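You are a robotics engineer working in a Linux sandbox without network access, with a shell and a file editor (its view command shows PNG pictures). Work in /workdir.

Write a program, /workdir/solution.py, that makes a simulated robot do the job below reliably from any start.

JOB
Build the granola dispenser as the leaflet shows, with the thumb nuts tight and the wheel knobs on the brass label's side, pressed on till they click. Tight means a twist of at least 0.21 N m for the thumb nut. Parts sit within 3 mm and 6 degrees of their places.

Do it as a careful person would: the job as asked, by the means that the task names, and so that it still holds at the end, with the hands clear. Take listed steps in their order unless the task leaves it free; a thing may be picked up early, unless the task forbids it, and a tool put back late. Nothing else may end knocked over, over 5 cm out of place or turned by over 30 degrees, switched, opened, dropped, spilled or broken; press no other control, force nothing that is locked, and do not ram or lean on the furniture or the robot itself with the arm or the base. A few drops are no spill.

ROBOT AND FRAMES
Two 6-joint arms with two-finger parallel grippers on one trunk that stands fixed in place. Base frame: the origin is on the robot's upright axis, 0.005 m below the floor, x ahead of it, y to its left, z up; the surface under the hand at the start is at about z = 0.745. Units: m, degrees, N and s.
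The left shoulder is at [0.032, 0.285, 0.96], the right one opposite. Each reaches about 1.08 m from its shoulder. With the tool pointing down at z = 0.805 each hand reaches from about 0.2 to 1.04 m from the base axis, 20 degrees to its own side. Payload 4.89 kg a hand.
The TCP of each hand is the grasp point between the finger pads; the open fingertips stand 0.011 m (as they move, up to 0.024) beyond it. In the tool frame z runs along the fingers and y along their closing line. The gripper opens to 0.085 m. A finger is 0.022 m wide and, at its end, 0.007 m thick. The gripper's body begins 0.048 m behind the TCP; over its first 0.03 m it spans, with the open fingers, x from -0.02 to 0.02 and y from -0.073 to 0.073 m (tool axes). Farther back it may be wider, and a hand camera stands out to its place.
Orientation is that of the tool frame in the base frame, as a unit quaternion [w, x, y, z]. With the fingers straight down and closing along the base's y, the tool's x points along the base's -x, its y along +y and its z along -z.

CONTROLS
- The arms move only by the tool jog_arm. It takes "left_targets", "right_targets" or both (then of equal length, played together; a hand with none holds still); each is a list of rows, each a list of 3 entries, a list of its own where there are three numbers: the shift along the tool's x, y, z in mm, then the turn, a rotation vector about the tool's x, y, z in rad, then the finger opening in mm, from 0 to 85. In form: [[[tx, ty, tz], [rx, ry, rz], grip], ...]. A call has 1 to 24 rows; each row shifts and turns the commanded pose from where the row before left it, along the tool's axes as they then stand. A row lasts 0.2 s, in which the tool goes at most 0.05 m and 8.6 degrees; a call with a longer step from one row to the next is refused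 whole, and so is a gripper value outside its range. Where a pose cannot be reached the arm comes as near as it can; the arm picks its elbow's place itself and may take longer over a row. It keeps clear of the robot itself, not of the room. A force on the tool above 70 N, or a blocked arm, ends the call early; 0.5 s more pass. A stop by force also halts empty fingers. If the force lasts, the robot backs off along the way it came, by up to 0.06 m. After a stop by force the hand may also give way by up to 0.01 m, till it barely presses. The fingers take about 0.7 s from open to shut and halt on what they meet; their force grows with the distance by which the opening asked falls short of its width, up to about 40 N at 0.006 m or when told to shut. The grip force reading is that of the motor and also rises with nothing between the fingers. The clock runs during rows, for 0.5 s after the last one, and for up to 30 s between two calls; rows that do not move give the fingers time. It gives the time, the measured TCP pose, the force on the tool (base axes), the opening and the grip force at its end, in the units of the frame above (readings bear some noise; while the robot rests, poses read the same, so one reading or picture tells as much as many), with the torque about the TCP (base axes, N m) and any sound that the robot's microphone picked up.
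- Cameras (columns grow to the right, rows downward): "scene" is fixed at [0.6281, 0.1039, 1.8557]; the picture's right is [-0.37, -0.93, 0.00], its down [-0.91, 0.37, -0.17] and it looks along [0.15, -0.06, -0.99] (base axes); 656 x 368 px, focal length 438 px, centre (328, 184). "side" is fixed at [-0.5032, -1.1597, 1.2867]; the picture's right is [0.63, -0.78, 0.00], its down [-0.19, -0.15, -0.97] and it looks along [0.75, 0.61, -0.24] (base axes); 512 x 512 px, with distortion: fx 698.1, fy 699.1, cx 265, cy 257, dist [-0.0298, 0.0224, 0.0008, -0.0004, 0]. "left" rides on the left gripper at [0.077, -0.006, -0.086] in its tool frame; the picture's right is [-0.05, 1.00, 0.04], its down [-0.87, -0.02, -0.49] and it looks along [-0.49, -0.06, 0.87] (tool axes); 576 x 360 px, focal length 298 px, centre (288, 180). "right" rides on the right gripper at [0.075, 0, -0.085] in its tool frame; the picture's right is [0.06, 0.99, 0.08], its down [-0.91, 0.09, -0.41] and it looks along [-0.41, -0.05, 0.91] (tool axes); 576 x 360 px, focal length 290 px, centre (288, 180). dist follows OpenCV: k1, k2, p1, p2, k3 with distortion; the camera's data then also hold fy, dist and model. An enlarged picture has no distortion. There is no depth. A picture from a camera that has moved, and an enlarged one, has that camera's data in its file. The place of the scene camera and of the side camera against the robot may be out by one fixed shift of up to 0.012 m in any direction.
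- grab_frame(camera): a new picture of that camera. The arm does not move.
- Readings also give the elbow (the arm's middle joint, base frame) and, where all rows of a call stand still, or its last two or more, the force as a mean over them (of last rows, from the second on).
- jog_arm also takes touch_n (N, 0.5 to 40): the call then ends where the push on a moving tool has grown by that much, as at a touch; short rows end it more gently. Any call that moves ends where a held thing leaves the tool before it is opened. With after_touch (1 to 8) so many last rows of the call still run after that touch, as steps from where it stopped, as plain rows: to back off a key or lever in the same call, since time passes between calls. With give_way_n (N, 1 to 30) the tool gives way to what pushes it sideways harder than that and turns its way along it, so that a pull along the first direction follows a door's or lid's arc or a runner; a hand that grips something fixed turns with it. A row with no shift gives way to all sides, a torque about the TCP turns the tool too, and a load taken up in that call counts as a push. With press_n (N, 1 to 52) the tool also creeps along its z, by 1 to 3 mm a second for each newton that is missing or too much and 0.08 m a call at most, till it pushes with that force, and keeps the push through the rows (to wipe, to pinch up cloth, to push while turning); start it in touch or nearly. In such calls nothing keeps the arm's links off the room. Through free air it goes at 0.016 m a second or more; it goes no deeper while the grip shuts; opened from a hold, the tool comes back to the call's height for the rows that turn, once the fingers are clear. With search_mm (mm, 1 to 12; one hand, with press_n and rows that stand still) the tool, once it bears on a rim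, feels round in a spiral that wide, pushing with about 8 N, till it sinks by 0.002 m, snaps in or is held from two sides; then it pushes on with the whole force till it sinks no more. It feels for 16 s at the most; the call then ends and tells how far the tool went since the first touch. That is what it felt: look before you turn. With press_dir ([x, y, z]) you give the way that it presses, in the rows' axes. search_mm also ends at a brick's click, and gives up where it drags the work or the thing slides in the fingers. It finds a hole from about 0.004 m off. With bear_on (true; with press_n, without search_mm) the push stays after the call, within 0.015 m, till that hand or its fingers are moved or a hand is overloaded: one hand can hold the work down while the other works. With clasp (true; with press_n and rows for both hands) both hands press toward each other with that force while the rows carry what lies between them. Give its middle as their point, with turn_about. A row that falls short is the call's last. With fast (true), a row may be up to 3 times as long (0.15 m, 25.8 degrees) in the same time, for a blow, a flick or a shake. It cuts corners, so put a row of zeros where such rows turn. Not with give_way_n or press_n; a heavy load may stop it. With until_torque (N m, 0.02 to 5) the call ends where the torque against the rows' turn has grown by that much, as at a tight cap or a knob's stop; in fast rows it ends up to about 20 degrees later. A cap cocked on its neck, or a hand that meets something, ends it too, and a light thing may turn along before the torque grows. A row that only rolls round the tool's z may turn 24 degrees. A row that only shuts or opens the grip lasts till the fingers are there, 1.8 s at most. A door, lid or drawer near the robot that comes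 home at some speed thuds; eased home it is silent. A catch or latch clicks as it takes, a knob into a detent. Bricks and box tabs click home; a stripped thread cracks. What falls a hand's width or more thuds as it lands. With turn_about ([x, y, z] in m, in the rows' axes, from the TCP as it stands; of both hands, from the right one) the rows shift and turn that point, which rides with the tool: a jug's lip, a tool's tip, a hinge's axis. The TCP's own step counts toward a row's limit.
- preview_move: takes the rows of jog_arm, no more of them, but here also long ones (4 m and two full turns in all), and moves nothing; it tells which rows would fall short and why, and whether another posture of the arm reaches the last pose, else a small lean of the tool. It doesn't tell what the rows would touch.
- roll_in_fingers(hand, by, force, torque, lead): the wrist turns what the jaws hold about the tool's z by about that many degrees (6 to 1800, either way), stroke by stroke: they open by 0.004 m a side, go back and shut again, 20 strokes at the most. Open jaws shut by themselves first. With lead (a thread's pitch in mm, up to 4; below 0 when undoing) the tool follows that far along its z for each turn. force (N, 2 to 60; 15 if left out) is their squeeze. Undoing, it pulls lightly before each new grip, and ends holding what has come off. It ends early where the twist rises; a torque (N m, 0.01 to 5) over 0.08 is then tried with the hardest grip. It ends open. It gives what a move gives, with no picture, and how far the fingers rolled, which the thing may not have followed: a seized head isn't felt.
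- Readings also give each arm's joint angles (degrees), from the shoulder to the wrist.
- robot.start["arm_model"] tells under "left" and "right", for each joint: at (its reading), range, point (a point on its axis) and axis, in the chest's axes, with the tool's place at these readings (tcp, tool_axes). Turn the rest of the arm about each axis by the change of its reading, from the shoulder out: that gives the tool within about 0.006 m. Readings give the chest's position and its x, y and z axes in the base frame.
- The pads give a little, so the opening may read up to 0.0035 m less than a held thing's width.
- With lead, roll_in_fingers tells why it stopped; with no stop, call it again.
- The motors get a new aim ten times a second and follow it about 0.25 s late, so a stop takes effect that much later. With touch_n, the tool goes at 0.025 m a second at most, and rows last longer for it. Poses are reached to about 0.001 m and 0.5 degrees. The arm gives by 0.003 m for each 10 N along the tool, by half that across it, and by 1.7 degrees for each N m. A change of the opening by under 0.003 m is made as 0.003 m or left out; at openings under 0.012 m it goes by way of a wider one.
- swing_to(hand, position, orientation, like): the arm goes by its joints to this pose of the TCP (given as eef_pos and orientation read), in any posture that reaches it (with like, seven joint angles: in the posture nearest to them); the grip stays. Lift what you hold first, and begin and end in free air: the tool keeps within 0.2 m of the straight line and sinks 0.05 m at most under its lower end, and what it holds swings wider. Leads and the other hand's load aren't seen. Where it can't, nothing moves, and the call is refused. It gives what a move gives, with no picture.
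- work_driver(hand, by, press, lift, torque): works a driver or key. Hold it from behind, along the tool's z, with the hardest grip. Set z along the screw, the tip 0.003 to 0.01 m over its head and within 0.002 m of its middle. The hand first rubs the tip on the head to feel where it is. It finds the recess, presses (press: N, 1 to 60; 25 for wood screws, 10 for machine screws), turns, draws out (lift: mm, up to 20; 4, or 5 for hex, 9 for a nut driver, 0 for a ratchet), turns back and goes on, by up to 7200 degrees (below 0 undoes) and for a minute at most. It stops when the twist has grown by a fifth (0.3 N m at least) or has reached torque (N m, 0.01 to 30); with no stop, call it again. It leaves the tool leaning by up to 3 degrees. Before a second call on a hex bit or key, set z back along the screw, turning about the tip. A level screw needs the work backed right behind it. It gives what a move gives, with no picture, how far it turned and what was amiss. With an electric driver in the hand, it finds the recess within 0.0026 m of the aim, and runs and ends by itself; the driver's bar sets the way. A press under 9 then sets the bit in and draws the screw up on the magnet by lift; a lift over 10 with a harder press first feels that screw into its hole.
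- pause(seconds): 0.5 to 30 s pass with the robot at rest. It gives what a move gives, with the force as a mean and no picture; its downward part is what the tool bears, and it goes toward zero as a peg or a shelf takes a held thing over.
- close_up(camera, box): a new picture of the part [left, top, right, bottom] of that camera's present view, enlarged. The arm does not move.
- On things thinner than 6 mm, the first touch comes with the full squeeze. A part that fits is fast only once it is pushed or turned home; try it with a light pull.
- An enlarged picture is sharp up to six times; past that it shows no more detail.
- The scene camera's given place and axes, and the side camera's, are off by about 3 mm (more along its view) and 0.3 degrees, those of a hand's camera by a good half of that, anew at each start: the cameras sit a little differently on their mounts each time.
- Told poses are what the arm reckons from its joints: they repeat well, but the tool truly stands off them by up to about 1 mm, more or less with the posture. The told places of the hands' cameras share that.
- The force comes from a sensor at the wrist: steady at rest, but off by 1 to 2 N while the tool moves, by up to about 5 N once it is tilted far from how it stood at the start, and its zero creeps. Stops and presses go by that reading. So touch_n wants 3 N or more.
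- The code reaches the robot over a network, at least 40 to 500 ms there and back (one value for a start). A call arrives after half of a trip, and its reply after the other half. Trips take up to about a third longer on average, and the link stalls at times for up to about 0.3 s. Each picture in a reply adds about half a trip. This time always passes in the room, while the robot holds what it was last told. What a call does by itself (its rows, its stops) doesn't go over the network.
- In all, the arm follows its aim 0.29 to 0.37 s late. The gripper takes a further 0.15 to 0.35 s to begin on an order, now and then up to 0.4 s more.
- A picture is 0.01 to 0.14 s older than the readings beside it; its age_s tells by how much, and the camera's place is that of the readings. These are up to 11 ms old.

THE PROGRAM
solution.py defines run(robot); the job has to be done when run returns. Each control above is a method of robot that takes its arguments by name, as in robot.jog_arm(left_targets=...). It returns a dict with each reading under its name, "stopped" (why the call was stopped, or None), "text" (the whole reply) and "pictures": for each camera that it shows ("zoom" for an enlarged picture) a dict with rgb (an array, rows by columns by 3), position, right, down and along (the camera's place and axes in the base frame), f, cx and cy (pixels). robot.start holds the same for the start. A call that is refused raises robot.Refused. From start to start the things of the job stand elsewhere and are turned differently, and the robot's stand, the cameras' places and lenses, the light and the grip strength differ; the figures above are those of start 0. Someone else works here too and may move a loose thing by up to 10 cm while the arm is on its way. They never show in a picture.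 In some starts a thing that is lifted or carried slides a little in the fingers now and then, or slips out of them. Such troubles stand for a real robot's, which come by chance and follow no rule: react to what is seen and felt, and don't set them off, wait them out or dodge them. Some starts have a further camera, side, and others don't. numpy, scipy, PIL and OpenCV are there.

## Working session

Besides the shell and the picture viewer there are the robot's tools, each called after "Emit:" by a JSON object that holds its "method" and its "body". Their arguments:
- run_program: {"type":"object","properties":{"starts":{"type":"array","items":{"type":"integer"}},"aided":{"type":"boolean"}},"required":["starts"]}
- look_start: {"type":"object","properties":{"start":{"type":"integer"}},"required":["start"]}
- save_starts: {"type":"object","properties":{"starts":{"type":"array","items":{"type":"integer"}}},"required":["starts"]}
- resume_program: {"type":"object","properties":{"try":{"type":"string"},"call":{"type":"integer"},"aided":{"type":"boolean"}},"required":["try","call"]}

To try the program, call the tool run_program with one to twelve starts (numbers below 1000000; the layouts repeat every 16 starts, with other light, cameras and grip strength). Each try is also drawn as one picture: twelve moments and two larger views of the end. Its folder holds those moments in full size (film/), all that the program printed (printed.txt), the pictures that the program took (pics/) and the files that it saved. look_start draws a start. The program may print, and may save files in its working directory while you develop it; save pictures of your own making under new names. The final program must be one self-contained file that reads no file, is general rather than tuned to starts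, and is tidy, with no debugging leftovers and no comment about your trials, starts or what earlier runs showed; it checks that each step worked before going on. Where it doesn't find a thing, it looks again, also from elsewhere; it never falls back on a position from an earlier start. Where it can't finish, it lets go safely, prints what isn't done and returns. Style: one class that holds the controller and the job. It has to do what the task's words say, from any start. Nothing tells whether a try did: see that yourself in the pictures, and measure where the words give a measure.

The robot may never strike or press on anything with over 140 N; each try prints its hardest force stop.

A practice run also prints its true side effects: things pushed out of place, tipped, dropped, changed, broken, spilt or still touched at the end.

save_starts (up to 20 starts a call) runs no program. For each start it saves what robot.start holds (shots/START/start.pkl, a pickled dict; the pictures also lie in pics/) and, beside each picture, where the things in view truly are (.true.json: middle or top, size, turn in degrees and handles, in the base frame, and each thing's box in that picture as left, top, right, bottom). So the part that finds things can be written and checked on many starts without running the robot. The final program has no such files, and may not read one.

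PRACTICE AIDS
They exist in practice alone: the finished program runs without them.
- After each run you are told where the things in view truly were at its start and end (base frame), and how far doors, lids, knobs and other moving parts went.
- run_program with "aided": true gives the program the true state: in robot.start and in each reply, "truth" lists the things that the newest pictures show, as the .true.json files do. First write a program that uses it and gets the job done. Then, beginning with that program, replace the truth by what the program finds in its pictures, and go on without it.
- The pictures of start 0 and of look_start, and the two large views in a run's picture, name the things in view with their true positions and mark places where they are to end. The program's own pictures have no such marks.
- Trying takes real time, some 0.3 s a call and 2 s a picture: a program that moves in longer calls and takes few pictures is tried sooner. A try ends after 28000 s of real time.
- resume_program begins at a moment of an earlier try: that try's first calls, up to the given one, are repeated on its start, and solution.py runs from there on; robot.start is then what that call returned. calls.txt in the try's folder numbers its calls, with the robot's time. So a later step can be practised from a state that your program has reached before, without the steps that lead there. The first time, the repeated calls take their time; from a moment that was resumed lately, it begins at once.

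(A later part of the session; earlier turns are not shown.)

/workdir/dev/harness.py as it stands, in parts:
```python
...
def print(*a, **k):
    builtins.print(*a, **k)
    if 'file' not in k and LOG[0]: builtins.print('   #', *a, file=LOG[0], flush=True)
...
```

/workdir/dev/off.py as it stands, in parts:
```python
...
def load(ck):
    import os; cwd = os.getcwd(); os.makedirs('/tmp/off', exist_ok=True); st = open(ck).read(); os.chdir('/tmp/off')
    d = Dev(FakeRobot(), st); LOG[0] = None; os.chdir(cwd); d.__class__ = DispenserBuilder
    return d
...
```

```bash
cd /workdir && cat src/10_motion.py
```

```text
class DispenserBuilder:
    """The controller and the job. A step that can't be done raises RuntimeError."""

    def __init__(self, robot):
        self.robot = robot
        self.mishaps = (RuntimeError, ValueError, robot.Refused)
        self.state = dict(robot.start)
        self.opening = {hand: min(self.width(hand), WIDE_OPEN) for hand in HANDS}
        self.held = dict.fromkeys(HANDS)
        self.aim = {hand: self.tool(hand) for hand in HANDS}  # the commanded poses
        self.lenses = robot.start["pictures"]
        self.mount = {hand: inv(self.tool(hand)) @ self.camera_pose(self.lenses[hand]) for hand in HANDS}
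        self.lens_error = {camera: np.eye(4) for camera in self.lenses}
        self.edges = {kind: creases(shape, 1.6 * MM) for kind, shape in DRAWINGS.items()}
        self.corners = {kind: creases(shape, 7 * MM)[0] for kind, shape in BODIES.items()}
        self.scale, self.table = 0.967, 0.74  # the parts' size and the table's height: rough, till they are measured
        self.things = []  # each with its kind, pose, side on the dispenser (None while loose) and whether it is lost
        self.bounds = None  # the outline of the stretch that the parts lie on
        self.backdrop = None  # the scene camera's first picture of them
        self.clicks = 0

    # ------------------------------------------------------------------------------- readings

    def call(self, control, **arguments):
        reply = getattr(self.robot, control)(**arguments)
        self.state.update(reply)
        heard = " ".join(line for line in reply["text"].splitlines() if "heard" in line)
        self.clicks += "click" in heard or "snap" in heard
        return reply

    def tool(self, hand):
        pose = shift(*self.state[hand + "_eef_pos"])
        pose[:3, :3] = Rotation.from_quat(np.roll(self.state[hand + "_orientation"], -1)).as_matrix()
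        return pose

    def joints(self, hand):
        return np.delete(self.state[hand + "_joint angles"], 2)

    def wrench(self, hand):
        return np.r_[self.state[hand + "_ft_force"], self.state[hand + "_moment"]]

    def width(self, hand):
        return self.state[hand + "_gripper_width"]

    def span(self, hand):
        """How wide the fingers stand once they have done as told."""
        return self.opening[hand] if self.held[hand] is None else self.width(hand)

    def at(self, x=0.0, y=0.0, z=0.0):
        """A shift given in the drawings' measures."""
        return shift(*np.array([x, y, z]) * self.scale * MM)

    # ------------------------------------------------------------------------------ clearance

    def room_around(self, balls, things):
        """The least distance from balls to any of the things."""
        least = 0.1
        for thing in things:
            local = carry(inv(self.sized(thing.pose)), balls[:, :3])
            corners = self.corners[thing.kind]
            near = np.maximum(local - corners.max(0), corners.min(0) - local).max(1) < balls[:, 3] + 0.04
            if near.any():
                least = min(least, (distance_to(BODIES[thing.kind], local[near]) * self.scale - balls[near, 3]).min())
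        return least

    def room(self, hand, joints, opening, things, load=None, alone=False):
        """The least distance of an arm and its load from the things, the other arm and the furniture."""
        balls = arm_balls(hand, joints, opening)
        if (balls[:, 2] - balls[:, 3]).min() < self.table + 0.5 * MM:
            return -1.0
        if load is not None:
            corners = carry(arm_frames(hand, joints)[3] @ self.sized(load.in_hand), self.corners[load.kind])
            balls = np.concatenate([balls, np.c_[corners, np.zeros(len(corners))]])
        least, other = self.room_around(balls, things), self.other(hand)
        if not alone:
            fixed = arm_balls(other, self.joints(other), self.width(other))
            least = min(least, (cdist(balls[:, :3], fixed[:, :3]) - balls[:, 3:] - fixed[:, 3]).min())
        return least

    def free(self, hand, pose, margin=0.02, alone=False):
        """Whether the hand, with what it holds, can stand at a pose."""
        joints, load = arm_joints(hand, pose), self.held[hand]
        return joints is not None and self.room(hand, joints, self.span(hand), self.standing(), load, alone) > margin

    @staticmethod
    def other(hand):
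        return HANDS[1 - HANDS.index(hand)]

    def standing(self, *but):
        """The things that are in no hand."""
        left_out = list(self.held.values()) + list(but)
        return [thing for thing in self.things if not thing.lost and not any(thing is one for one in left_out)]

    # --------------------------------------------------------------------------------- moving

    def jog(self, hand, poses, still=0, **options):
        """Leads a hand through poses, one to a row, and stays for some more rows. Gives the last reply."""
        chain = [self.aim[hand]] + list(poses)
        chain += chain[-1:] * still
        steps = [inv(a) @ b for a, b in zip(chain, chain[1:])]
        rows = [[(step[:3, 3] / MM).round(4).tolist(), rotvec(step).round(7).tolist(), float(self.opening[hand] / MM)]
                for step in steps]
        for first in range(0, len(rows), 24):
            reply = self.call("jog_arm", **{hand + "_targets": rows[first:first + 24]}, **options)
            if reply["stopped"]:
                break
        self.expect(hand, chain[-1])
        load = self.held[hand]
        if load is not None and ("left the tool" in reply["text"] or self.width(hand) < load.hold.width - 5 * MM):
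            load.pose, load.lost, self.held[hand] = self.tool(hand) @ load.in_hand, True, None
            raise RuntimeError(f"the {load.kind} slipped out of the fingers")
        return reply

    def expect(self, hand, pose):
        """Reckons the commanded pose: between the pose asked for and the measured one, and never far from that."""
        miss = inv(self.tool(hand)) @ pose
        limit = np.array([0.4 * MM] * 3 + [0.003] * 3)
        six = np.r_[miss[:3, 3], rotvec(miss)] / 2
        self.aim[hand] = self.tool(hand) @ nudge(six * (np.abs(six) < 1.5 * limit))

    @staticmethod
    def line(start, goal, step, angle=6.0):
        """Poses along the straight way from start to goal."""
        length, degrees = gap(start, goal)
        count = int(max(length / step, degrees / angle)) + 1
        change = inv(start) @ goal
        six = np.r_[change[:3, 3], rotvec(change)]
        return [start @ nudge(six * i / count) for i in range(1, count + 1)]

    def slide(self, hand, goal, step=0.015, still=0, **options):
        return self.jog(hand, self.line(self.aim[hand], goal, step), still, **options)

    def settle(self, hand, goal, points=np.zeros((1, 3)), within=0.4 * MM):
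        """Brings a hand to a pose, correcting it till the points (tool frame) are close to their places."""
        self.slide(hand, goal, still=2)
        for _ in range(3):
            if np.linalg.norm(carry(self.tool(hand), points) - carry(goal, points), axis=1).max() < within:
                break
            note('miss', pp(inv(self.tool(hand)) @ goal))
            self.jog(hand, [goal], still=1)

    def set_fingers(self, hand, opening):
        opening = float(np.clip(opening, 0, WIDE_OPEN))
        if abs(opening - self.opening[hand]) > 0.5 * MM:
            self.opening[hand] = opening
            self.jog(hand, [], still=2)

    def raised(self, hand, pose, lift):
        """The pose lifted, and drawn toward the shoulder as far as the arm needs for that."""
        inward = unit((SHOULDER[hand] - pose[:3, 3]) * [1, 1, 0])
        for back in np.arange(0, 0.2 if lift > 0 else 0, 0.01):
            lifted = shift(*(back * inward + lift * UP)) @ pose
            joints = arm_joints(hand, lifted)
            if joints is not None and joints[2] > 20:
                return lifted
        return pose

    def crossing(self, hand, start, goal, aside):
        """The joint angles, row by row, of a way between two poses that bends aside; none if there is no such way."""
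        first, last = arm_joints(hand, start), arm_joints(hand, goal)
        if last is None:
            return []
        first = self.joints(hand) if first is None else first
        bend = np.zeros(6)
        if aside:
            via = shift(*aside * np.cross(UP, (goal - start)[:3, 3])) @ arm_frames(hand, (first + last) / 2)[3]
            if arm_joints(hand, via) is None or self.inland(via[:3, 3]) < 0.05:
                return []
            bend = arm_joints(hand, via) - (first + last) / 2

        def way(count):
            return [first + part * (last - first) + 4 * part * (1 - part) * bend for part in np.linspace(0, 1, count)]

        frames = [arm_frames(hand, joints)[3] for joints in way(25)]
        pace = np.array([gap(a, b) for a, b in zip(frames, frames[1:])]).max(0) / (0.044, 8.0)
        return way(int(24 * pace.max()) + 2) if all(map(in_range, way(25)[1:])) else []

    def route(self, hand, goal):
        """Poses that lead up and across to above a goal: high when empty, and no higher than need be with a load."""
        start, load, things = self.aim[hand], self.held[hand], self.standing()
        lowest, heights, bends = finger_balls(self.span(hand))[:, :3], [0.15, 0.19, 0.24, 0.31, 0.37], [0]
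        if load is not None:
            lowest = np.concatenate([lowest, carry(self.sized(load.in_hand), self.corners[load.kind])])
            heights, bends = [0.04, 0.07, 0.11] + heights, [0, 0.12, -0.12, 0.24, -0.24, 0.36, -0.36]
        margins = {0.025: 0.0, 0.015: 0.1, 0.008: 1.0, 0.002: 2.0}  # each with the climb that it is worth to avoid it
        for margin, height, aside in sorted(itertools.product(margins, heights, bends),
                                            key=lambda one: margins[one[0]] + one[1] + abs(one[2]) / 10):
            over_start, over_goal = (self.raised(hand, pose, self.table + height - carry(pose, lowest)[:, 2].min())
                                     for pose in (start, goal))
            across = self.crossing(hand, over_start, over_goal, aside)
            if across and all(self.room(hand, joints, self.span(hand), things, load) > margin for joints in across):
                return self.line(start, over_start, 0.025) + [arm_frames(hand, joints)[3] for joints in across[1:]]
        raise RuntimeError(f"the {hand} arm has no clear way")

    def travel(self, hand, goal):
        """Takes a hand to a pose in free air: briskly on the way across, and gently down among the things."""
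        if not self.free(hand, goal, -MM):
            raise RuntimeError(f"the {hand} arm has no room")
        straight = self.line(self.aim[hand], goal, 0.02)
        close = gap(self.aim[hand], goal)[0] < 0.15 and all(self.free(hand, pose, 0.008) for pose in straight)
        if (not close and self.jog(hand, self.route(hand, goal))["stopped"]
                or self.slide(hand, goal, 0.02, still=2, touch_n=12)["stopped"]
                or gap(self.tool(hand), goal)[0] > 6 * MM):
            for thing in self.movable():
                thing.lost = gap(thing.pose, self.tool(hand))[0] < 0.25
            raise RuntimeError(f"the {hand} arm was held up on its way")

    def parked(self, hand):
        return gap(self.tool(hand), REST[hand])[0] < 0.02

    def park(self, hand):
        """Takes an arm back to its own side, clear of the table and of the scene camera's view."""
        if not self.parked(hand):
            self.travel(hand, REST[hand])
```

View /workdir/runs/038_start119/film.png

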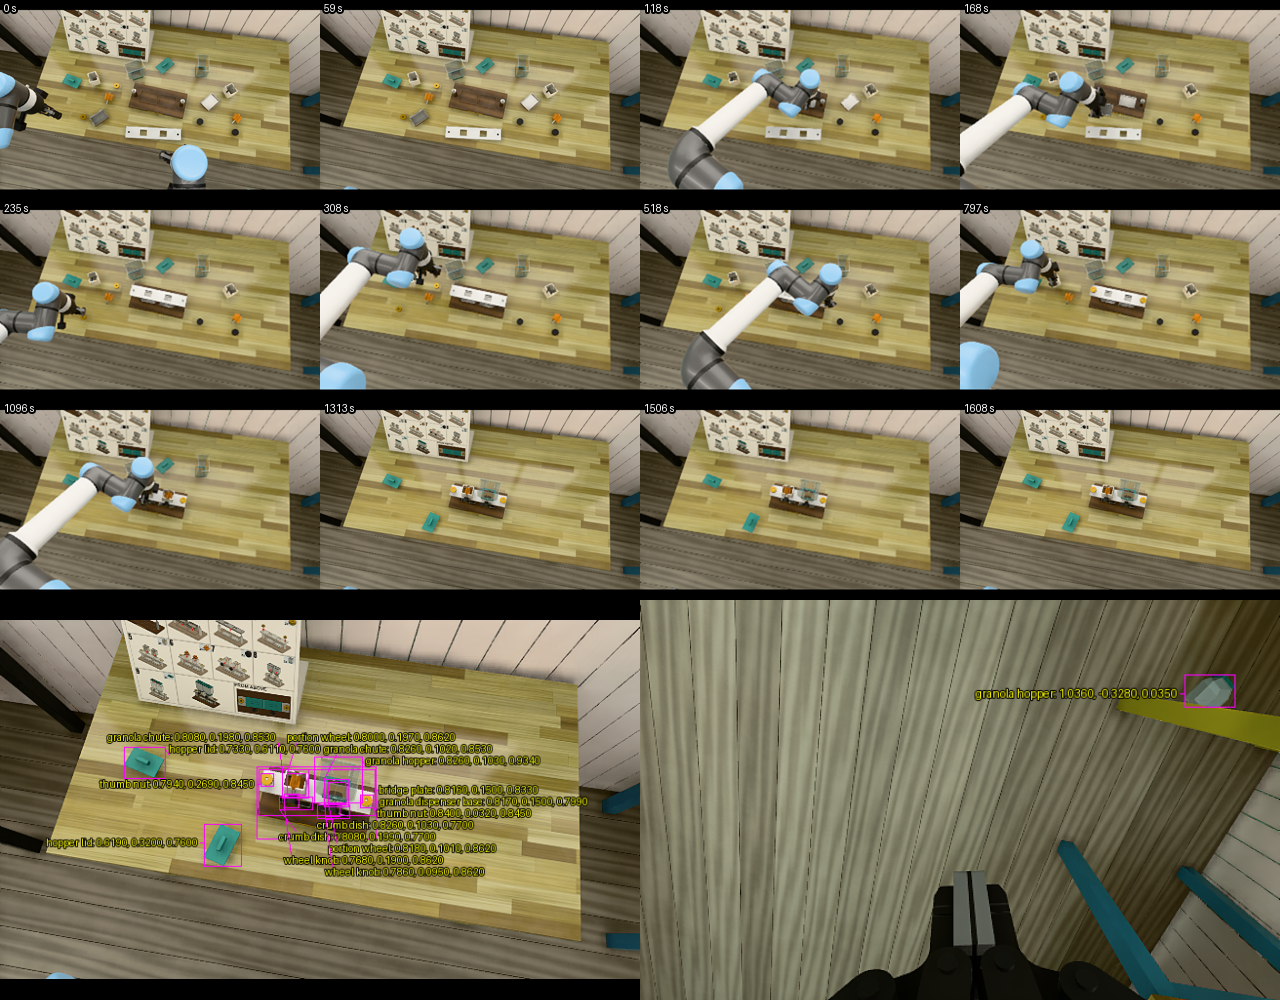

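```bash
cd /workdir && grep -n -i "leave\|left the\|thud\|slip" runs/038_start119/calls.txt | cut -c1-260 | head -20; echo; grep -n -i "leave\|left the\|thud\|slip" runs/038_start115/calls.txt | cut -c1-260 | head; sed -n 1,3p runs/038_start119/calls.txt | cut -c1-300
```

```text
1 0.2 s close_up
2 3.2 s jog_arm
3 4.5 s jog_arm
```

```bash
cd /workdir && awk '$2>1225 && $2<1320' runs/038_start119/calls.txt | tr '\n' ';' | cut -c1-3000; echo; ls runs/038_start119/pics | grep png | wc -l; ls runs/038_start119/pics | grep png | tail -130 | head -60 | tr '\n' ' '; cat dev/mont.py; cat dev/harness.py
```

```text
462 1225.6 s jog_arm;463 1225.7 s close_up;464 1228.5 s jog_arm;465 1234.3 s jog_arm;466 1243.8 s jog_arm;467 1249.3 s jog_arm;468 1252.8 s jog_arm;469 1254.1 s jog_arm;470 1254.2 s grab_frame;471 1254.3 s close_up;472 1254.4 s close_up;473 1254.5 s close_up;474 1254.6 s close_up;475 1254.7 s close_up;476 1254.9 s close_up;477 1255.0 s close_up;478 1255.1 s close_up;479 1255.2 s close_up;480 1255.3 s close_up;481 1255.5 s close_up;482 1255.6 s close_up;483 1255.7 s close_up;484 1255.8 s close_up;485 1255.9 s close_up;486 1265.7 s jog_arm;487 1267.0 s jog_arm;488 1267.1 s close_up;489 1270.8 s jog_arm;490 1270.9 s close_up;491 1274.5 s jog_arm;492 1274.5 s close_up;493 1310.0 s jog_arm;494 1311.2 s jog_arm;495 1312.4 s jog_arm;496 1312.5 s grab_frame;497 1312.7 s close_up;498 1312.8 s close_up;499 1312.9 s close_up;500 1313.0 s close_up;501 1313.1 s close_up;502 1313.2 s close_up;503 1313.3 s close_up;504 1313.5 s close_up;505 1313.6 s close_up;506 1313.7 s close_up;507 1313.8 s close_up;508 1313.9 s close_up;509 1314.0 s close_up;510 1314.2 s close_up;511 1314.3 s close_up;

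259
292_zoom.png 295_zoom.png 297_zoom.png 299_zoom.png 301_zoom.png 304_zoom.png 309_zoom.png 310_zoom.png 316_zoom.png 323_zoom.png 327_zoom.png 331_zoom.png 332_zoom.png 340_zoom.png 343_zoom.png 347_zoom.png 351_zoom.png 352_zoom.png 358_zoom.png 364_zoom.png 368_zoom.png 372_zoom.png 373_zoom.png 379_zoom.png 382_zoom.png 385_zoom.png 390_zoom.png 391_zoom.png 401_zoom.png 420_zoom.png 423_zoom.png 427_zoom.png 428_zoom.png 437_zoom.png 454_zoom.png 457_zoom.png 466_zoom.png 469_zoom.png 479_zoom.png 482_zoom.png 486_zoom.png 487_zoom.png 495_zoom.png 503_zoom.png 506_zoom.png 513_scene.png 514_zoom.png 515_zoom.png 516_zoom.png 517_zoom.png 518_zoom.png 519_zoom.png 520_zoom.png 521_zoom.png 522_zoom.png 523_zoom.png 524_zoom.png 525_zoom.png 526_zoom.png 527_zoom.png import cv2,numpy as np,sys
def mont(ims,cols):
    h=max(i.shape[0] for i in ims);w=max(i.shape[1] for i in ims)
    rows=(len(ims)+cols-1)//cols
    o=np.zeros((rows*h,cols*w,3),np.uint8)
    for k,i in enumerate(ims):
        o[k//cols*h:k//cols*h+i.shape[0],k%cols*w:k%cols*w+i.shape[1]]=i
    return o
if __name__=='__main__':
    out=sys.argv[1];cols=int(sys.argv[2])
    ims=[]
    for f in sys.argv[3:]:
        i=cv2.imread(f); cv2.putText(i,f[-28:],(3,12),0,0.4,(0,255,255),1); ims.append(i)
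    cv2.imwrite(out,mont(ims,cols))


# ---- development harness ----
import pickle, time, base64, zlib, os
np.set_printoptions(precision=2, suppress=True, linewidth=170)
KINDS = {'granola dispenser base':'base','bridge plate':'bridge','crumb dish':'dish','thumb nut':'nut','granola chute':'chute','portion wheel':'wheel','wheel knob':'knob','granola hopper':'hopper','hopper lid':'lid'}
STD = ('time_s','eef_pos','orientation','ft_force','moment','gripper_width','grasp_force','joint angles','elbow','chest ','mean force','joints allow')
class Proxy:
    def __init__(s, robot, n0=0):
        s.r = robot; s.start = robot.start; s.Refused = robot.Refused; s.n = n0; s.log = open('log.txt', 'w'); s.rec = []; s.truth = None
    def __getattr__(s, name):
        def f(**kw):
            s.n += 1
            try: r = getattr(s.r, name)(**kw)
            except s.Refused as e:
                print(s.n, name, 'REFUSED', e, file=s.log, flush=True); raise
            if r.get('pictures') and r.get('truth'): s.truth = r['truth']
            hs = [h for h in HANDS if h + '_targets' in kw or kw.get('hand') == h]
            d = {k: (len(v) if k.endswith('targets') else (np.round(v, 2).tolist() if isinstance(v, (list, float)) else v)) for k, v in kw.items()}
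            extra = ' | '.join(l for l in r['text'].split('\n') if not any(k in l for k in STD))
            print(s.n, name, d, r.get('time_s', ''), *[f"{h[0]} {r[h+'_eef_pos']} F{r[h+'_ft_force']} M{r[h+'_moment']} w{r[h+'_gripper_width']} g{r[h+'_grasp_force']}" for h in hs if h + '_eef_pos' in r], extra, file=s.log, flush=True)
            return r
        return f
def wrap(degrees, period=360.0):
    return (degrees + period / 2) % period - period / 2


def pp(T):
    return f"[{T[0,3]*1000:.1f} {T[1,3]*1000:.1f} {T[2,3]*1000:.1f} | " + ' '.join(f'{a:.2f}' for a in Rotation.from_matrix(T[:3,:3]).as_euler('xyz', degrees=True)) + ']'
import builtins, warnings
warnings.filterwarnings('ignore')
LOG = [None]
def print(*a, **k):
    builtins.print(*a, **k)
    if 'file' not in k and LOG[0]: builtins.print('   #', *a, file=LOG[0], flush=True)
def note(*a):
    if LOG[0]: builtins.print('   #', *a, file=LOG[0], flush=True)
class Dev(DispenserBuilder):
    def __init__(self, robot, state=None):
        if state:
            self.__dict__.update(pickle.loads(zlib.decompress(base64.b64decode(state))))
            for l in self.lenses.values(): l['rgb'] = np.zeros(l['rgb'])
            self.robot = Proxy(robot, self.ncall)
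            if getattr(self, 'backdrop', None) is not None: self.backdrop = cv2.imdecode(self.backdrop, 1).astype(np.float32)
            self.edges = {kind: creases(shape, 1.6 * MM) for kind, shape in DRAWINGS.items()}
            self.corners = {kind: creases(shape, 7 * MM)[0] for kind, shape in BODIES.items()}
            LOG[0] = self.robot.log
        else:
            p = Proxy(robot); LOG[0] = p.log
            super().__init__(p)
        self.nfit = 0
    def checkpoint(self, tag):
        d = {k: v for k, v in self.__dict__.items() if k not in ('robot', 'edges', 'corners')}
        d['state'] = {k: v for k, v in self.state.items() if k not in ('pictures', 'truth')}
        d['lenses'] = {c: dict(l, rgb=l['rgb'].shape) for c, l in self.lenses.items()}
        d['ncall'] = self.robot.n
        if self.backdrop is not None: d['backdrop'] = cv2.imencode('.jpg', self.backdrop.round().astype(np.uint8), [1, 90])[1]
        open(f'ck_{self.robot.n:04d}.txt', 'wb').write(base64.b64encode(zlib.compress(pickle.dumps(d))))
        note('checkpoint', self.robot.n, tag)
    def snap(self, camera, points=None):
        v = super().snap(camera, points); v.n = self.robot.n; return v
    verbose = False
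    def refine(self, views, kind, pose, spread, screens=(), *a, **k):
        out = super().refine(views, kind, pose, spread, screens, *a, **k)
        if self.verbose or kind == 'pads': self.show(views[0], kind, *out, screens)
        return out
    def locate(self, view, kind, pose, reach, swing, screens=(), **k):
        out = super().locate(view, kind, pose, reach, swing, screens, **k)
        if hasattr(view, 'n'):
            pickle.dump((view.n, kind, pose, reach, swing, [(next(i for i, s in enumerate([*DRAWINGS.values(), *BODIES.values()]) if s is sh), P) for sh, P in screens], k, view.pose, [P for _, P in view.screens], [self.width(h) for h in HANDS], out), open('looks.pkl', 'ab'))
            self.show(view, kind, out[0], out[1], screens)
        return out
    def look_in_hand(self, hand):
        self.verbose = True
        try: super().look_in_hand(hand)
        finally: self.verbose = False
    def show(self, v, kind, pose, share, screens):
        T = inv(v.pose) @ self.sized(pose); im = np.clip(v.image[:, :, ::-1], 0, 255).astype(np.uint8).copy()
        p, a = self.outline(v, kind, v.pose @ T, screens)
        for u in self.pixels(v, carry(T, p))[::2]: cv2.circle(im, tuple((u * 16).astype(int).tolist()), 12, (255, 0, 255), -1, cv2.LINE_AA, 4)
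        cv2.putText(im, f'{kind} {share:.2f}', (3, 28), 0, 0.5, (0, 255, 255), 1)
        self.nfit += 1
        cv2.imwrite(f'f_{v.n:04d}_{self.nfit:03d}_{kind}.jpg', im)
        note('fit', kind, [v.n], 'share %.2f' % share, pp(pose))
    def from_truth(self, truth):
        self.things = []
        base = [t for t in truth if 'base' in t['name']][0]
        self.table = base['foot_top_z'][0]; self.scale = base['size'][0] / 0.294
        for t in truth:
            k = KINDS[t['name']]
            P = shift(*t['centre'][:2], self.table) @ turn('z', t['yaw']) @ self.at(0, 8.8 if k == 'wheel' else 0, RESTING[k])
            self.things.append(SimpleNamespace(kind=k, pose=P, side=0 if k == 'base' else None, lost=False, in_hand=None))
    def find_true(self, thing):
        for h in HANDS: self.park(h)
        truth = self.call('grab_frame', camera='scene')['truth']
        t = min((t for t in truth if KINDS[t['name']] == thing.kind), key=lambda t: np.linalg.norm(t['centre'][:2] - thing.pose[:2, 3]))
        print('  refound', t, 'was', pp(thing.pose))
        thing.pose = shift(*t['centre'][:2], self.table) @ turn('z', t['yaw']) @ self.at(0, 8.8 if thing.kind == 'wheel' else 0, RESTING[thing.kind]); thing.lost = False
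```

```bash
cd /workdir && sed -n 440,470p runs/038_start119/calls.txt | tr '\n' ';'; cd runs/038_start119/pics; python3 - <<'E'
import json
for n in ('479','482','486','487','495','503','506'):
    d=json.load(open(n+'_zoom.json')); print(n,{k:v for k,v in d.items() if k in('position','along','time_s')})
E
cd /workdir; python3 dev/mont.py v/m119.png 3 runs/038_start119/pics/{486,487,495,503,506}_zoom.png runs/038_start119/pics/513_scene.png
```

```text
440 1174.3 s close_up;441 1176.7 s jog_arm;442 1180.7 s jog_arm;443 1182.0 s jog_arm;444 1182.0 s close_up;445 1182.3 s close_up;446 1186.7 s jog_arm;447 1188.2 s jog_arm;448 1189.4 s jog_arm;449 1194.1 s jog_arm;450 1196.0 s jog_arm;451 1197.5 s jog_arm;452 1199.8 s jog_arm;453 1199.9 s close_up;454 1206.6 s jog_arm;455 1208.5 s jog_arm;456 1209.8 s jog_arm;457 1215.9 s jog_arm;458 1219.5 s jog_arm;459 1221.1 s jog_arm;460 1221.2 s close_up;461 1222.7 s jog_arm;462 1225.6 s jog_arm;463 1225.7 s close_up;464 1228.5 s jog_arm;465 1234.3 s jog_arm;466 1243.8 s jog_arm;467 1249.3 s jog_arm;468 1252.8 s jog_arm;469 1254.1 s jog_arm;470 1254.2 s grab_frame;479 {'position': [0.579, 0.1033, 1.0055], 'along': [0.5477, -0.2251, -0.8058]}
482 {'position': [0.5943, 0.0992, 0.9277], 'along': [0.5432, -0.2286, -0.8079]}
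486 {'position': [0.7364, 0.1818, 1.0944], 'along': [0.079, -0.5794, -0.8112]}
487 {'position': [0.7364, 0.1818, 1.0944], 'along': [0.079, -0.5795, -0.8112]}
495 {'position': [0.8108, 0.2105, 1.1363], 'along': [0.0883, -0.5834, -0.8074]}
503 {'position': [0.8626, -0.0656, 0.8833], 'along': [0.8949, 0.359, -0.2653]}
506 {'position': [0.92, -0.0427, 0.8349], 'along': [0.8973, 0.3508, -0.2677]}
```

View /workdir/v/m119.png

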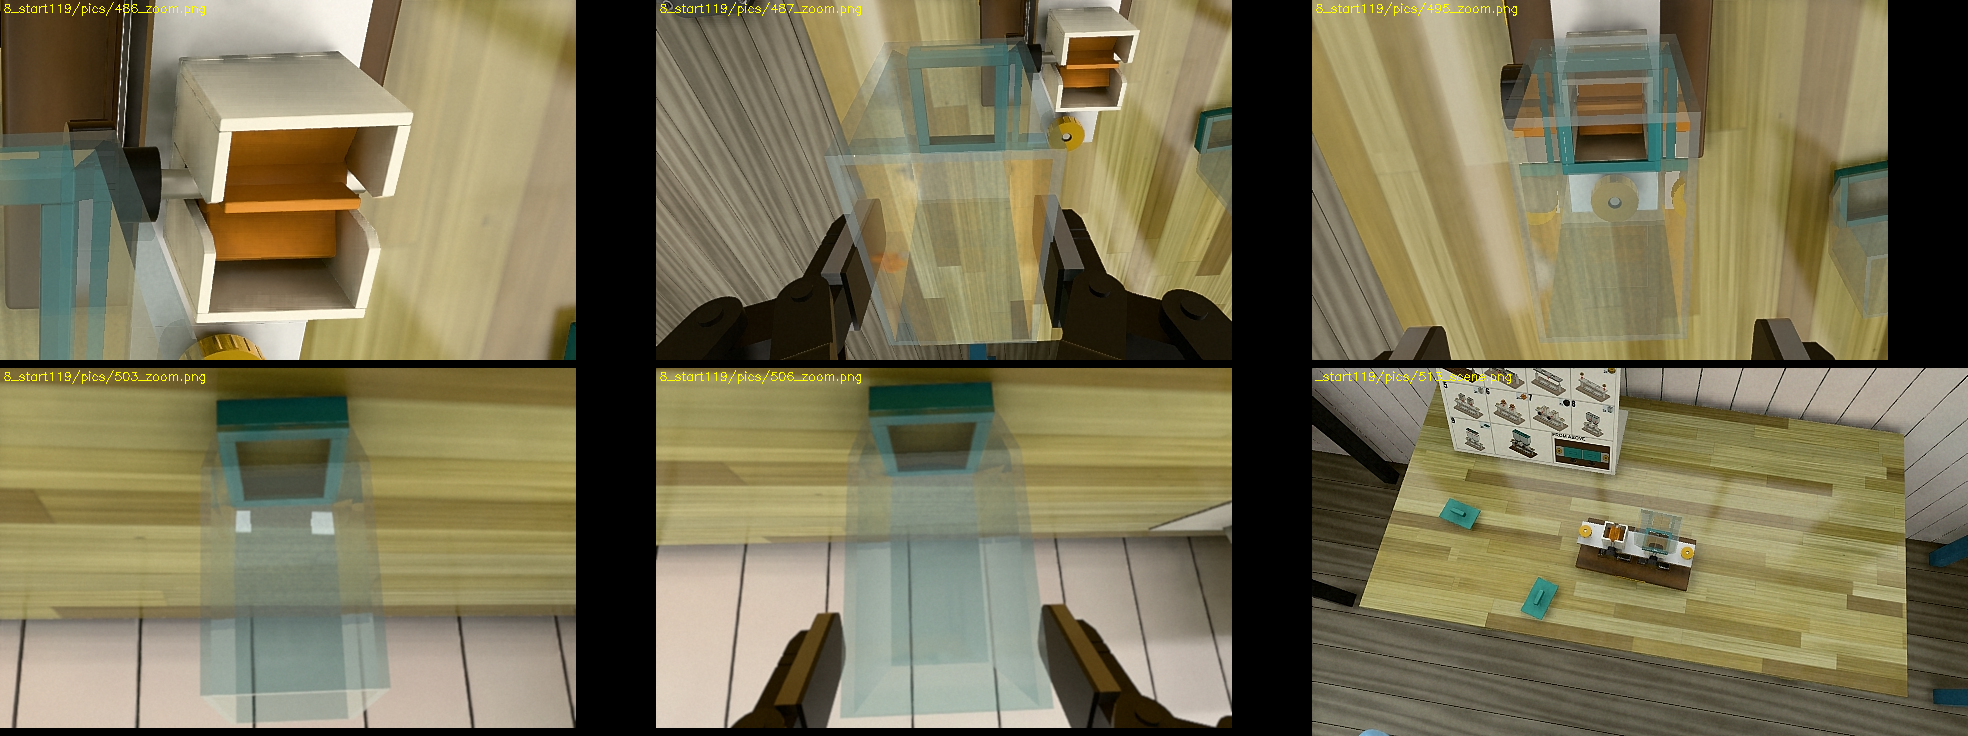

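```bash
cd /workdir && cat > solution.py <<'E'
def run(robot):
    print(robot.start["text"])
    for _ in range(6):
        print(robot.grab_frame(camera="scene").get("time_s"))
    print(robot.pause(seconds=1)["text"][-300:])
    robot.grab_frame(camera="scene")
    raise SystemError("probe only")
E
awk '$4!="close_up"' runs/038_start115/calls.txt | sed -n 60,190p | tr '\n' ';'
```

```text
94 208.8 s jog_arm;95 210.7 s jog_arm;96 210.9 s grab_frame;97 212.0 s grab_frame;98 218.2 s jog_arm;99 219.9 s jog_arm;100 221.2 s jog_arm;101 222.4 s jog_arm;102 223.6 s jog_arm;103 225.2 s jog_arm;104 230.7 s jog_arm;105 233.2 s jog_arm;106 235.6 s jog_arm;108 239.4 s jog_arm;110 241.6 s jog_arm;111 244.4 s jog_arm;112 244.6 s grab_frame;113 247.3 s jog_arm;114 253.0 s jog_arm;115 255.5 s jog_arm;116 257.9 s jog_arm;117 260.4 s jog_arm;119 266.5 s jog_arm;120 271.1 s jog_arm;122 272.8 s jog_arm;123 275.8 s jog_arm;125 278.4 s jog_arm;126 284.2 s jog_arm;127 288.0 s jog_arm;128 289.4 s jog_arm;129 289.6 s grab_frame;138 297.8 s jog_arm;139 301.5 s jog_arm;140 303.9 s jog_arm;142 307.8 s jog_arm;144 311.5 s jog_arm;146 326.4 s jog_arm;148 328.1 s jog_arm;149 331.1 s jog_arm;151 333.3 s jog_arm;152 336.0 s jog_arm;153 337.8 s jog_arm;154 341.2 s jog_arm;155 342.9 s jog_arm;156 345.3 s jog_arm;157 352.6 s jog_arm;158 356.7 s jog_arm;159 358.1 s jog_arm;160 364.6 s jog_arm;161 366.1 s jog_arm;162 370.7 s jog_arm;164 372.4 s jog_arm;165 375.2 s jog_arm;167 377.5 s jog_arm;168 381.5 s jog_arm;169 382.9 s jog_arm;170 383.1 s grab_frame;172 389.8 s jog_arm;173 391.4 s jog_arm;174 392.8 s jog_arm;175 394.7 s jog_arm;176 462.4 s roll_in_fingers;177 528.3 s roll_in_fingers;178 575.4 s roll_in_fingers;179 577.8 s jog_arm;181 583.2 s jog_arm;182 586.9 s jog_arm;184 588.6 s jog_arm;185 591.7 s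 jog_arm;187 593.8 s jog_arm;188 599.3 s jog_arm;189 605.6 s jog_arm;190 608.9 s jog_arm;191 610.6 s jog_arm;192 613.0 s jog_arm;193 616.1 s jog_arm;195 617.8 s jog_arm;196 620.9 s jog_arm;198 623.0 s jog_arm;199 625.6 s jog_arm;200 627.0 s jog_arm;203 632.6 s jog_arm;204 634.2 s jog_arm;205 635.7 s jog_arm;206 637.4 s jog_arm;207 659.4 s roll_in_fingers;208 661.7 s roll_in_fingers;209 663.5 s jog_arm;210 668.4 s jog_arm;211 669.8 s jog_arm;212 670.0 s grab_frame;221 677.5 s jog_arm;222 679.0 s jog_arm;224 682.8 s jog_arm;226 687.1 s jog_arm;228 696.4 s jog_arm;229 697.9 s jog_arm;231 701.5 s jog_arm;233 705.3 s jog_arm;235 714.4 s jog_arm;236 715.8 s jog_arm;238 719.7 s jog_arm;240 724.1 s jog_arm;242 735.6 s jog_arm;243 737.0 s jog_arm;244 743.5 s jog_arm;245 746.4 s jog_arm;246 748.7 s jog_arm;248 752.5 s jog_arm;250 756.2 s jog_arm;252 766.0 s jog_arm;253 769.9 s jog_arm;254 771.3 s jog_arm;255 776.5 s jog_arm;256 778.8 s jog_arm;258 782.6 s jog_arm;260 786.9 s jog_arm;262 794.6 s jog_arm;263 796.1 s jog_arm;264 802.6 s jog_arm;265 804.1 s jog_arm;266 804.2 s grab_frame;271 811.7 s jog_arm;272 813.5 s jog_arm;274 816.9 s jog_arm;275 819.2 s jog_arm;277 825.5 s jog_arm;279 833.5 s jog_arm;280 834.9 s jog_arm;282 840.7 s jog_arm;284 847.1 s jog_arm;
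```

Emit:
{"method": "resume_program", "body": {"try": "038_start119", "call": 465}}

```text
start 119: the program crashed; ended at 1237 s after 8 calls; force stops 0; side effects: gd hopper1 is still touched; picture: runs/039_start119/film.png
truly, at the start (base frame, m): granola dispenser base middle [0.817, 0.15, 0.799], turned -79.0 degrees; bridge plate middle [0.654, 0.105, 0.752], turned -69.0 degrees; crumb dish middle [0.616, 0.385, 0.755], turned -31.0 degrees; granola chute middle [0.782, 0.493, 0.784], turned -138.0 degrees; portion wheel middle [0.722, 0.386, 0.766], turned -79.0 degrees; granola hopper middle [0.905, 0.315, 0.804], turned -46.0 degrees; hopper lid middle [0.733, 0.611, 0.76], turned -89.0 degrees; crumb dish middle [0.915, -0.096, 0.755], turned 155.0 degrees; granola chute middle [0.998, -0.163, 0.784], turned 51.0 degrees; portion wheel middle [0.88, -0.242, 0.766], turned -110.0 degrees; granola hopper middle [1.055, 0.011, 0.804], turned -159.0 degrees; hopper lid middle [1.013, 0.197, 0.76], turned -24.0 degrees; thumb nut middle [0.803, 0.383, 0.755], turned 105.0 degrees; wheel knob middle [0.817, -0.26, 0.759], turned 179.0 degrees; thumb nut middle [0.587, 0.46, 0.755], turned -120.0 degrees; wheel knob middle [0.797, -0.084, 0.759], turned 73.0 degrees
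truly, at the end (base frame, m): granola dispenser base middle [0.817, 0.15, 0.799], turned -79.0 degrees; bridge plate middle [0.816, 0.15, 0.833], turned -79.0 degrees; crumb dish middle [0.826, 0.103, 0.77], turned -79.0 degrees; granola chute middle [0.826, 0.102, 0.853], turned -79.0 degrees; portion wheel middle [0.8, 0.197, 0.862], turned -78.0 degrees; granola hopper middle [0.826, 0.103, 0.934], turned -79.0 degrees; hopper lid middle [0.733, 0.611, 0.76], turned -89.0 degrees; crumb dish middle [0.808, 0.199, 0.77], turned 101.0 degrees; granola chute middle [0.808, 0.198, 0.853], turned 101.0 degrees; portion wheel middle [0.818, 0.101, 0.862], turned -79.0 degrees; granola hopper middle [0.639, 0.179, 1.113], turned -160.0 degrees; hopper lid middle [0.619, 0.32, 0.76], turned 0.0 degrees; thumb nut middle [0.84, 0.032, 0.845], turned 74.0 degrees; wheel knob middle [0.768, 0.19, 0.862], turned 102.0 degrees; thumb nut middle [0.794, 0.269, 0.845], turned -134.0 degrees; wheel knob middle [0.786, 0.095, 0.862], turned -79.0 degrees
time_s: 1234.3
left_eef_pos: [0.2708, 0.7407, 1.0798]
left_orientation: [0.001, -0.498, 0.867, -0.002]
left_ft_force: [1.2, 0.6, -0.6]
left_moment: [-0.1, 0.17, 0.01]
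left_gripper_width: 0.0696
left_grasp_force: 0.1
left_joint angles: [-77.2, -17.9, 0.0, 114.1, 96.2, 89.8, -17.4]
left_elbow: [0.0379, 0.291, 1.3641]
right_eef_pos: [0.6096, 0.1686, 1.1592]
right_orientation: [0.432, -0.156, 0.885, 0.076]
right_ft_force: [-1.6, -2.2, -1.1]
right_moment: [0.25, -0.13, 0.2]
right_gripper_width: 0.0557
right_grasp_force: 38.5
right_joint angles: [42.6, 26.0, 0.0, 80.4, 156.1, 107.6, 14.4]
right_elbow: [0.1922, -0.2891, 1.3419]
right joints allow a turn about the tool's z of: [160.0, -190.0]
chest position: [0.0001, 0.0, 0.96]
chest axes: [[1.0, 0.0, -0.0001], [0.0, 1.0, -0.0001], [0.0001, 0.0001, 1.0]]
None
None
None
None
None
None
14, -0.78]
right_moment: [0.25, -0.13, 0.2]
right_gripper_width: 0.0557
right_grasp_force: 38.6
right_joint angles: [42.6, 26.0, 0.0, 80.3, 156.1, 107.6, 14.4]
right_elbow: [0.1922, -0.2891, 1.3419]
chest position: [-0.0, -0.0001, 0.96]
chest axes: [[1.0, 0.0, 0.0], [0.0, 1.0, 0.0], [0.0, 0.0, 1.0]]
Traceback (most recent call last):
  File "solution.py", line 7, in run
    raise SystemError("probe only")
SystemError: probe only
```

Emit:
{"method": "resume_program", "body": {"try": "038_start119", "call": 466}}

```text
start 119: the program crashed; ended at 1249 s after 8 calls; force stops 0; side effects: gd hopper1 is still touched; picture: runs/040_start119/film.png
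truly, at the start (base frame, m): granola dispenser base middle [0.817, 0.15, 0.799], turned -79.0 degrees; bridge plate middle [0.654, 0.105, 0.752], turned -69.0 degrees; crumb dish middle [0.616, 0.385, 0.755], turned -31.0 degrees; granola chute middle [0.782, 0.493, 0.784], turned -138.0 degrees; portion wheel middle [0.722, 0.386, 0.766], turned -79.0 degrees; granola hopper middle [0.905, 0.315, 0.804], turned -46.0 degrees; hopper lid middle [0.733, 0.611, 0.76], turned -89.0 degrees; crumb dish middle [0.915, -0.096, 0.755], turned 155.0 degrees; granola chute middle [0.998, -0.163, 0.784], turned 51.0 degrees; portion wheel middle [0.88, -0.242, 0.766], turned -110.0 degrees; granola hopper middle [1.055, 0.011, 0.804], turned -159.0 degrees; hopper lid middle [1.013, 0.197, 0.76], turned -24.0 degrees; thumb nut middle [0.803, 0.383, 0.755], turned 105.0 degrees; wheel knob middle [0.817, -0.26, 0.759], turned 179.0 degrees; thumb nut middle [0.587, 0.46, 0.755], turned -120.0 degrees; wheel knob middle [0.797, -0.084, 0.759], turned 73.0 degrees
truly, at the end (base frame, m): granola dispenser base middle [0.817, 0.15, 0.799], turned -79.0 degrees; bridge plate middle [0.816, 0.15, 0.833], turned -79.0 degrees; crumb dish middle [0.826, 0.103, 0.77], turned -79.0 degrees; granola chute middle [0.826, 0.102, 0.853], turned -79.0 degrees; portion wheel middle [0.8, 0.197, 0.862], turned -78.0 degrees; granola hopper middle [0.826, 0.103, 0.934], turned -79.0 degrees; hopper lid middle [0.733, 0.611, 0.76], turned -89.0 degrees; crumb dish middle [0.808, 0.199, 0.77], turned 101.0 degrees; granola chute middle [0.808, 0.198, 0.853], turned 101.0 degrees; portion wheel middle [0.818, 0.101, 0.862], turned -79.0 degrees; granola hopper middle [0.641, 0.179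, 0.83], turned -160.0 degrees; hopper lid middle [0.619, 0.32, 0.76], turned 0.0 degrees; thumb nut middle [0.84, 0.032, 0.845], turned 74.0 degrees; wheel knob middle [0.768, 0.19, 0.862], turned 102.0 degrees; thumb nut middle [0.794, 0.269, 0.845], turned -134.0 degrees; wheel knob middle [0.786, 0.095, 0.862], turned -79.0 degrees
time_s: 1246.6
left_eef_pos: [0.2708, 0.7406, 1.0799]
left_orientation: [0.002, -0.498, 0.867, -0.001]
left_ft_force: [1.0, 0.7, -0.3]
left_mean force: [1.13, 0.55, -0.31]
left_moment: [-0.11, 0.15, 0.0]
left_gripper_width: 0.0696
left_grasp_force: 0.1
left_joint angles: [-77.2, -17.9, 0.0, 114.1, 96.2, 89.8, -17.4]
left_elbow: [0.038, 0.291, 1.3639]
right_eef_pos: [0.6118, 0.1688, 0.8765]
right_orientation: [0.432, -0.156, 0.885, 0.076]
right_ft_force: [-1.7, -2.8, -0.8]
right_mean force: [-1.82, -2.56, -0.69]
right_moment: [0.26, -0.14, 0.26]
right_gripper_width: 0.0557
right_grasp_force: 38.5
right_joint angles: [42.5, 47.1, 0.0, 92.8, 189.7, 107.5, 14.3]
right_elbow: [0.2851, -0.204, 1.2489]
right joints allow a turn about the tool's z of: [160.0, -190.0]
chest position: [-0.0, -0.0001, 0.96]
chest axes: [[1.0, 0.0, 0.0], [0.0, 1.0, 0.0], [0.0, 0.0, 1.0]]
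None
None
None
None
None
None
55, -0.68]
right_moment: [0.26, -0.13, 0.26]
right_gripper_width: 0.0557
right_grasp_force: 38.4
right_joint angles: [42.5, 47.1, 0.0, 92.8, 189.7, 107.5, 14.3]
right_elbow: [0.2851, -0.204, 1.2489]
chest position: [-0.0, -0.0001, 0.96]
chest axes: [[1.0, 0.0, 0.0], [0.0, 1.0, 0.0], [0.0, 0.0, 1.0]]
Traceback (most recent call last):
  File "solution.py", line 7, in run
    raise SystemError("probe only")
SystemError: probe only
```

Emit:
{"method": "resume_program", "body": {"try": "038_start115", "call": 207}}

```text
start 115: the program crashed; ended at 663 s after 8 calls; force stops 0; side effects: gd nut1 on the floor; picture: runs/041_start115/film.png
truly, at the start (base frame, m): granola dispenser base middle [0.941, -0.336, 0.786], turned 0.0 degrees; bridge plate middle [0.721, -0.189, 0.738], turned -100.0 degrees; crumb dish middle [0.742, 0.03, 0.741], turned -24.0 degrees; granola chute middle [0.964, -0.19, 0.771], turned -5.0 degrees; portion wheel middle [0.917, 0.089, 0.752], turned -128.0 degrees; granola hopper middle [0.919, -0.087, 0.792], turned -159.0 degrees; hopper lid middle [0.907, 0.225, 0.747], turned -25.0 degrees; crumb dish middle [0.635, -0.518, 0.741], turned -147.0 degrees; granola chute middle [0.586, -0.637, 0.771], turned 87.0 degrees; portion wheel middle [0.72, -0.617, 0.752], turned -72.0 degrees; granola hopper middle [0.935, -0.629, 0.792], turned -68.0 degrees; hopper lid middle [0.785, -0.508, 0.747], turned 18.0 degrees; thumb nut middle [0.818, 0.024, 0.741], turned -55.0 degrees; wheel knob middle [0.727, -0.675, 0.745], turned -124.0 degrees; thumb nut middle [0.934, -0.762, 0.741], turned 49.0 degrees; wheel knob middle [0.825, -0.058, 0.745], turned -71.0 degrees
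truly, at the end (base frame, m): granola dispenser base middle [0.796, -0.338, 0.786], turned 0.0 degrees; bridge plate middle [0.795, -0.338, 0.822], turned -180.0 degrees; crumb dish middle [0.846, -0.337, 0.757], turned 0.0 degrees; granola chute middle [0.964, -0.19, 0.771], turned -5.0 degrees; portion wheel middle [0.917, 0.089, 0.752], turned -128.0 degrees; granola hopper middle [0.919, -0.087, 0.792], turned -159.0 degrees; hopper lid middle [0.907, 0.225, 0.747], turned -25.0 degrees; crumb dish middle [0.744, -0.338, 0.757], turned -180.0 degrees; granola chute middle [0.586, -0.637, 0.771], turned 87.0 degrees; portion wheel middle [0.72, -0.617, 0.752], turned -72.0 degrees; granola hopper middle [0.935, -0.629, 0.792], turned -68.0 degrees; hopper lid middle [0.785, -0.508, 0.747], turned 18.0 degrees; thumb nut middle [0.921, -0.337, 0.834], turned 99.0 degrees; wheel knob middle [0.727, -0.675, 0.745], turned -124.0 degrees; thumb nut middle [1.354, 0.032, 0.001], turned -75.0 degrees; wheel knob middle [0.825, -0.058, 0.745], turned -71.0 degrees
time_s: 659.4
left_eef_pos: [0.2704, 0.7407, 1.0794]
left_orientation: [0.0, -0.498, 0.867, -0.003]
left_ft_force: [-1.3, 0.8, 0.2]
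left_mean force: [-1.28, 0.93, 0.19]
left_moment: [-0.09, -0.2, 0.01]
left_gripper_width: 0.0444
left_grasp_force: 0.0
left_joint angles: [-77.3, -17.8, 0.0, 114.1, 96.1, 89.7, -17.5]
left_elbow: [0.0381, 0.2909, 1.365]
right_eef_pos: [0.6701, -0.3401, 0.864]
right_orientation: [-0.006, -0.17, 0.985, 0.001]
right_ft_force: [0.1, -0.1, 0.5]
right_mean force: [-0.12, 0.05, 0.71]
right_moment: [0.0, 0.01, 0.0]
right_gripper_width: 0.0
right_grasp_force: 31.8
right_joint angles: [-5.1, 26.3, 0.0, 100.3, 126.0, 90.0, -24.7]
right_elbow: [0.248, -0.4298, 1.3409]
chest position: [-0.0001, -0.0001, 0.96]
chest axes: [[1.0, 0.0, 0.0], [0.0, 1.0, 0.0], [0.0, 0.0, 1.0]]
heard: thud, thud, thud
fingers rolled: 160.0
strokes: 2
stopped: the grip shut on nothing
None
None
None
None
None
None
 0.0, 0.44]
right_moment: [0.0, -0.01, 0.0]
right_gripper_width: 0.0
right_grasp_force: 31.2
right_joint angles: [-5.1, 26.3, 0.0, 100.3, 126.0, 90.0, -24.7]
right_elbow: [0.248, -0.4298, 1.3409]
chest position: [-0.0001, -0.0001, 0.96]
chest axes: [[1.0, 0.0, 0.0], [0.0, 1.0, 0.0], [0.0, 0.0, 1.0]]
Traceback (most recent call last):
  File "solution.py", line 7, in run
    raise SystemError("probe only")
SystemError: probe only
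```

```bash
cd /workdir && cat > solution.py <<'E'
def run(robot):
    print("\n".join(l for l in robot.start["text"].splitlines() if not l.startswith(("left", "chest"))))
    robot.grab_frame(camera="right")
    robot.grab_frame(camera="scene")
    raise SystemExit("probe only")
E
cp solution.py dev/probe0.py
```

```text
(no output)
```

Emit:
{"method": "resume_program", "body": {"try": "038_start119", "call": 467}}

```text
start 119: the program crashed; ended at 1252 s after 2 calls; force stops 0; side effects: gd hopper1 is still touched; picture: runs/042_start119/film.png
truly, at the start (base frame, m): granola dispenser base middle [0.817, 0.15, 0.799], turned -79.0 degrees; bridge plate middle [0.654, 0.105, 0.752], turned -69.0 degrees; crumb dish middle [0.616, 0.385, 0.755], turned -31.0 degrees; granola chute middle [0.782, 0.493, 0.784], turned -138.0 degrees; portion wheel middle [0.722, 0.386, 0.766], turned -79.0 degrees; granola hopper middle [0.905, 0.315, 0.804], turned -46.0 degrees; hopper lid middle [0.733, 0.611, 0.76], turned -89.0 degrees; crumb dish middle [0.915, -0.096, 0.755], turned 155.0 degrees; granola chute middle [0.998, -0.163, 0.784], turned 51.0 degrees; portion wheel middle [0.88, -0.242, 0.766], turned -110.0 degrees; granola hopper middle [1.055, 0.011, 0.804], turned -159.0 degrees; hopper lid middle [1.013, 0.197, 0.76], turned -24.0 degrees; thumb nut middle [0.803, 0.383, 0.755], turned 105.0 degrees; wheel knob middle [0.817, -0.26, 0.759], turned 179.0 degrees; thumb nut middle [0.587, 0.46, 0.755], turned -120.0 degrees; wheel knob middle [0.797, -0.084, 0.759], turned 73.0 degrees
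truly, at the end (base frame, m): granola dispenser base middle [0.817, 0.15, 0.799], turned -79.0 degrees; bridge plate middle [0.816, 0.15, 0.833], turned -79.0 degrees; crumb dish middle [0.826, 0.103, 0.77], turned -79.0 degrees; granola chute middle [0.826, 0.102, 0.853], turned -79.0 degrees; portion wheel middle [0.8, 0.197, 0.862], turned -78.0 degrees; granola hopper middle [0.826, 0.103, 0.934], turned -79.0 degrees; hopper lid middle [0.733, 0.611, 0.76], turned -89.0 degrees; crumb dish middle [0.808, 0.199, 0.77], turned 101.0 degrees; granola chute middle [0.808, 0.198, 0.853], turned 101.0 degrees; portion wheel middle [0.818, 0.101, 0.862], turned -79.0 degrees; granola hopper middle [0.601, -0.64, 0.94], turned 146.0 degrees; hopper lid middle [0.619, 0.32, 0.76], turned 0.0 degrees; thumb nut middle [0.84, 0.032, 0.845], turned 74.0 degrees; wheel knob middle [0.768, 0.19, 0.862], turned 102.0 degrees; thumb nut middle [0.794, 0.269, 0.845], turned -134.0 degrees; wheel knob middle [0.786, 0.095, 0.862], turned -79.0 degrees
time_s: 1252.1
right_eef_pos: [0.6043, -0.6325, 0.9959]
right_orientation: [0.139, 0.235, 0.956, -0.107]
right_ft_force: [-0.2, -0.9, -0.6]
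right_moment: [0.12, -0.06, 0.03]
right_gripper_width: 0.0557
right_grasp_force: 38.4
right_joint angles: [-31.8, 7.9, 0.0, 111.1, 138.2, 96.6, -5.2]
right_elbow: [0.1132, -0.4451, 1.3809]
right joints allow a turn about the tool's z of: [180.0, -170.0]
probe only
```

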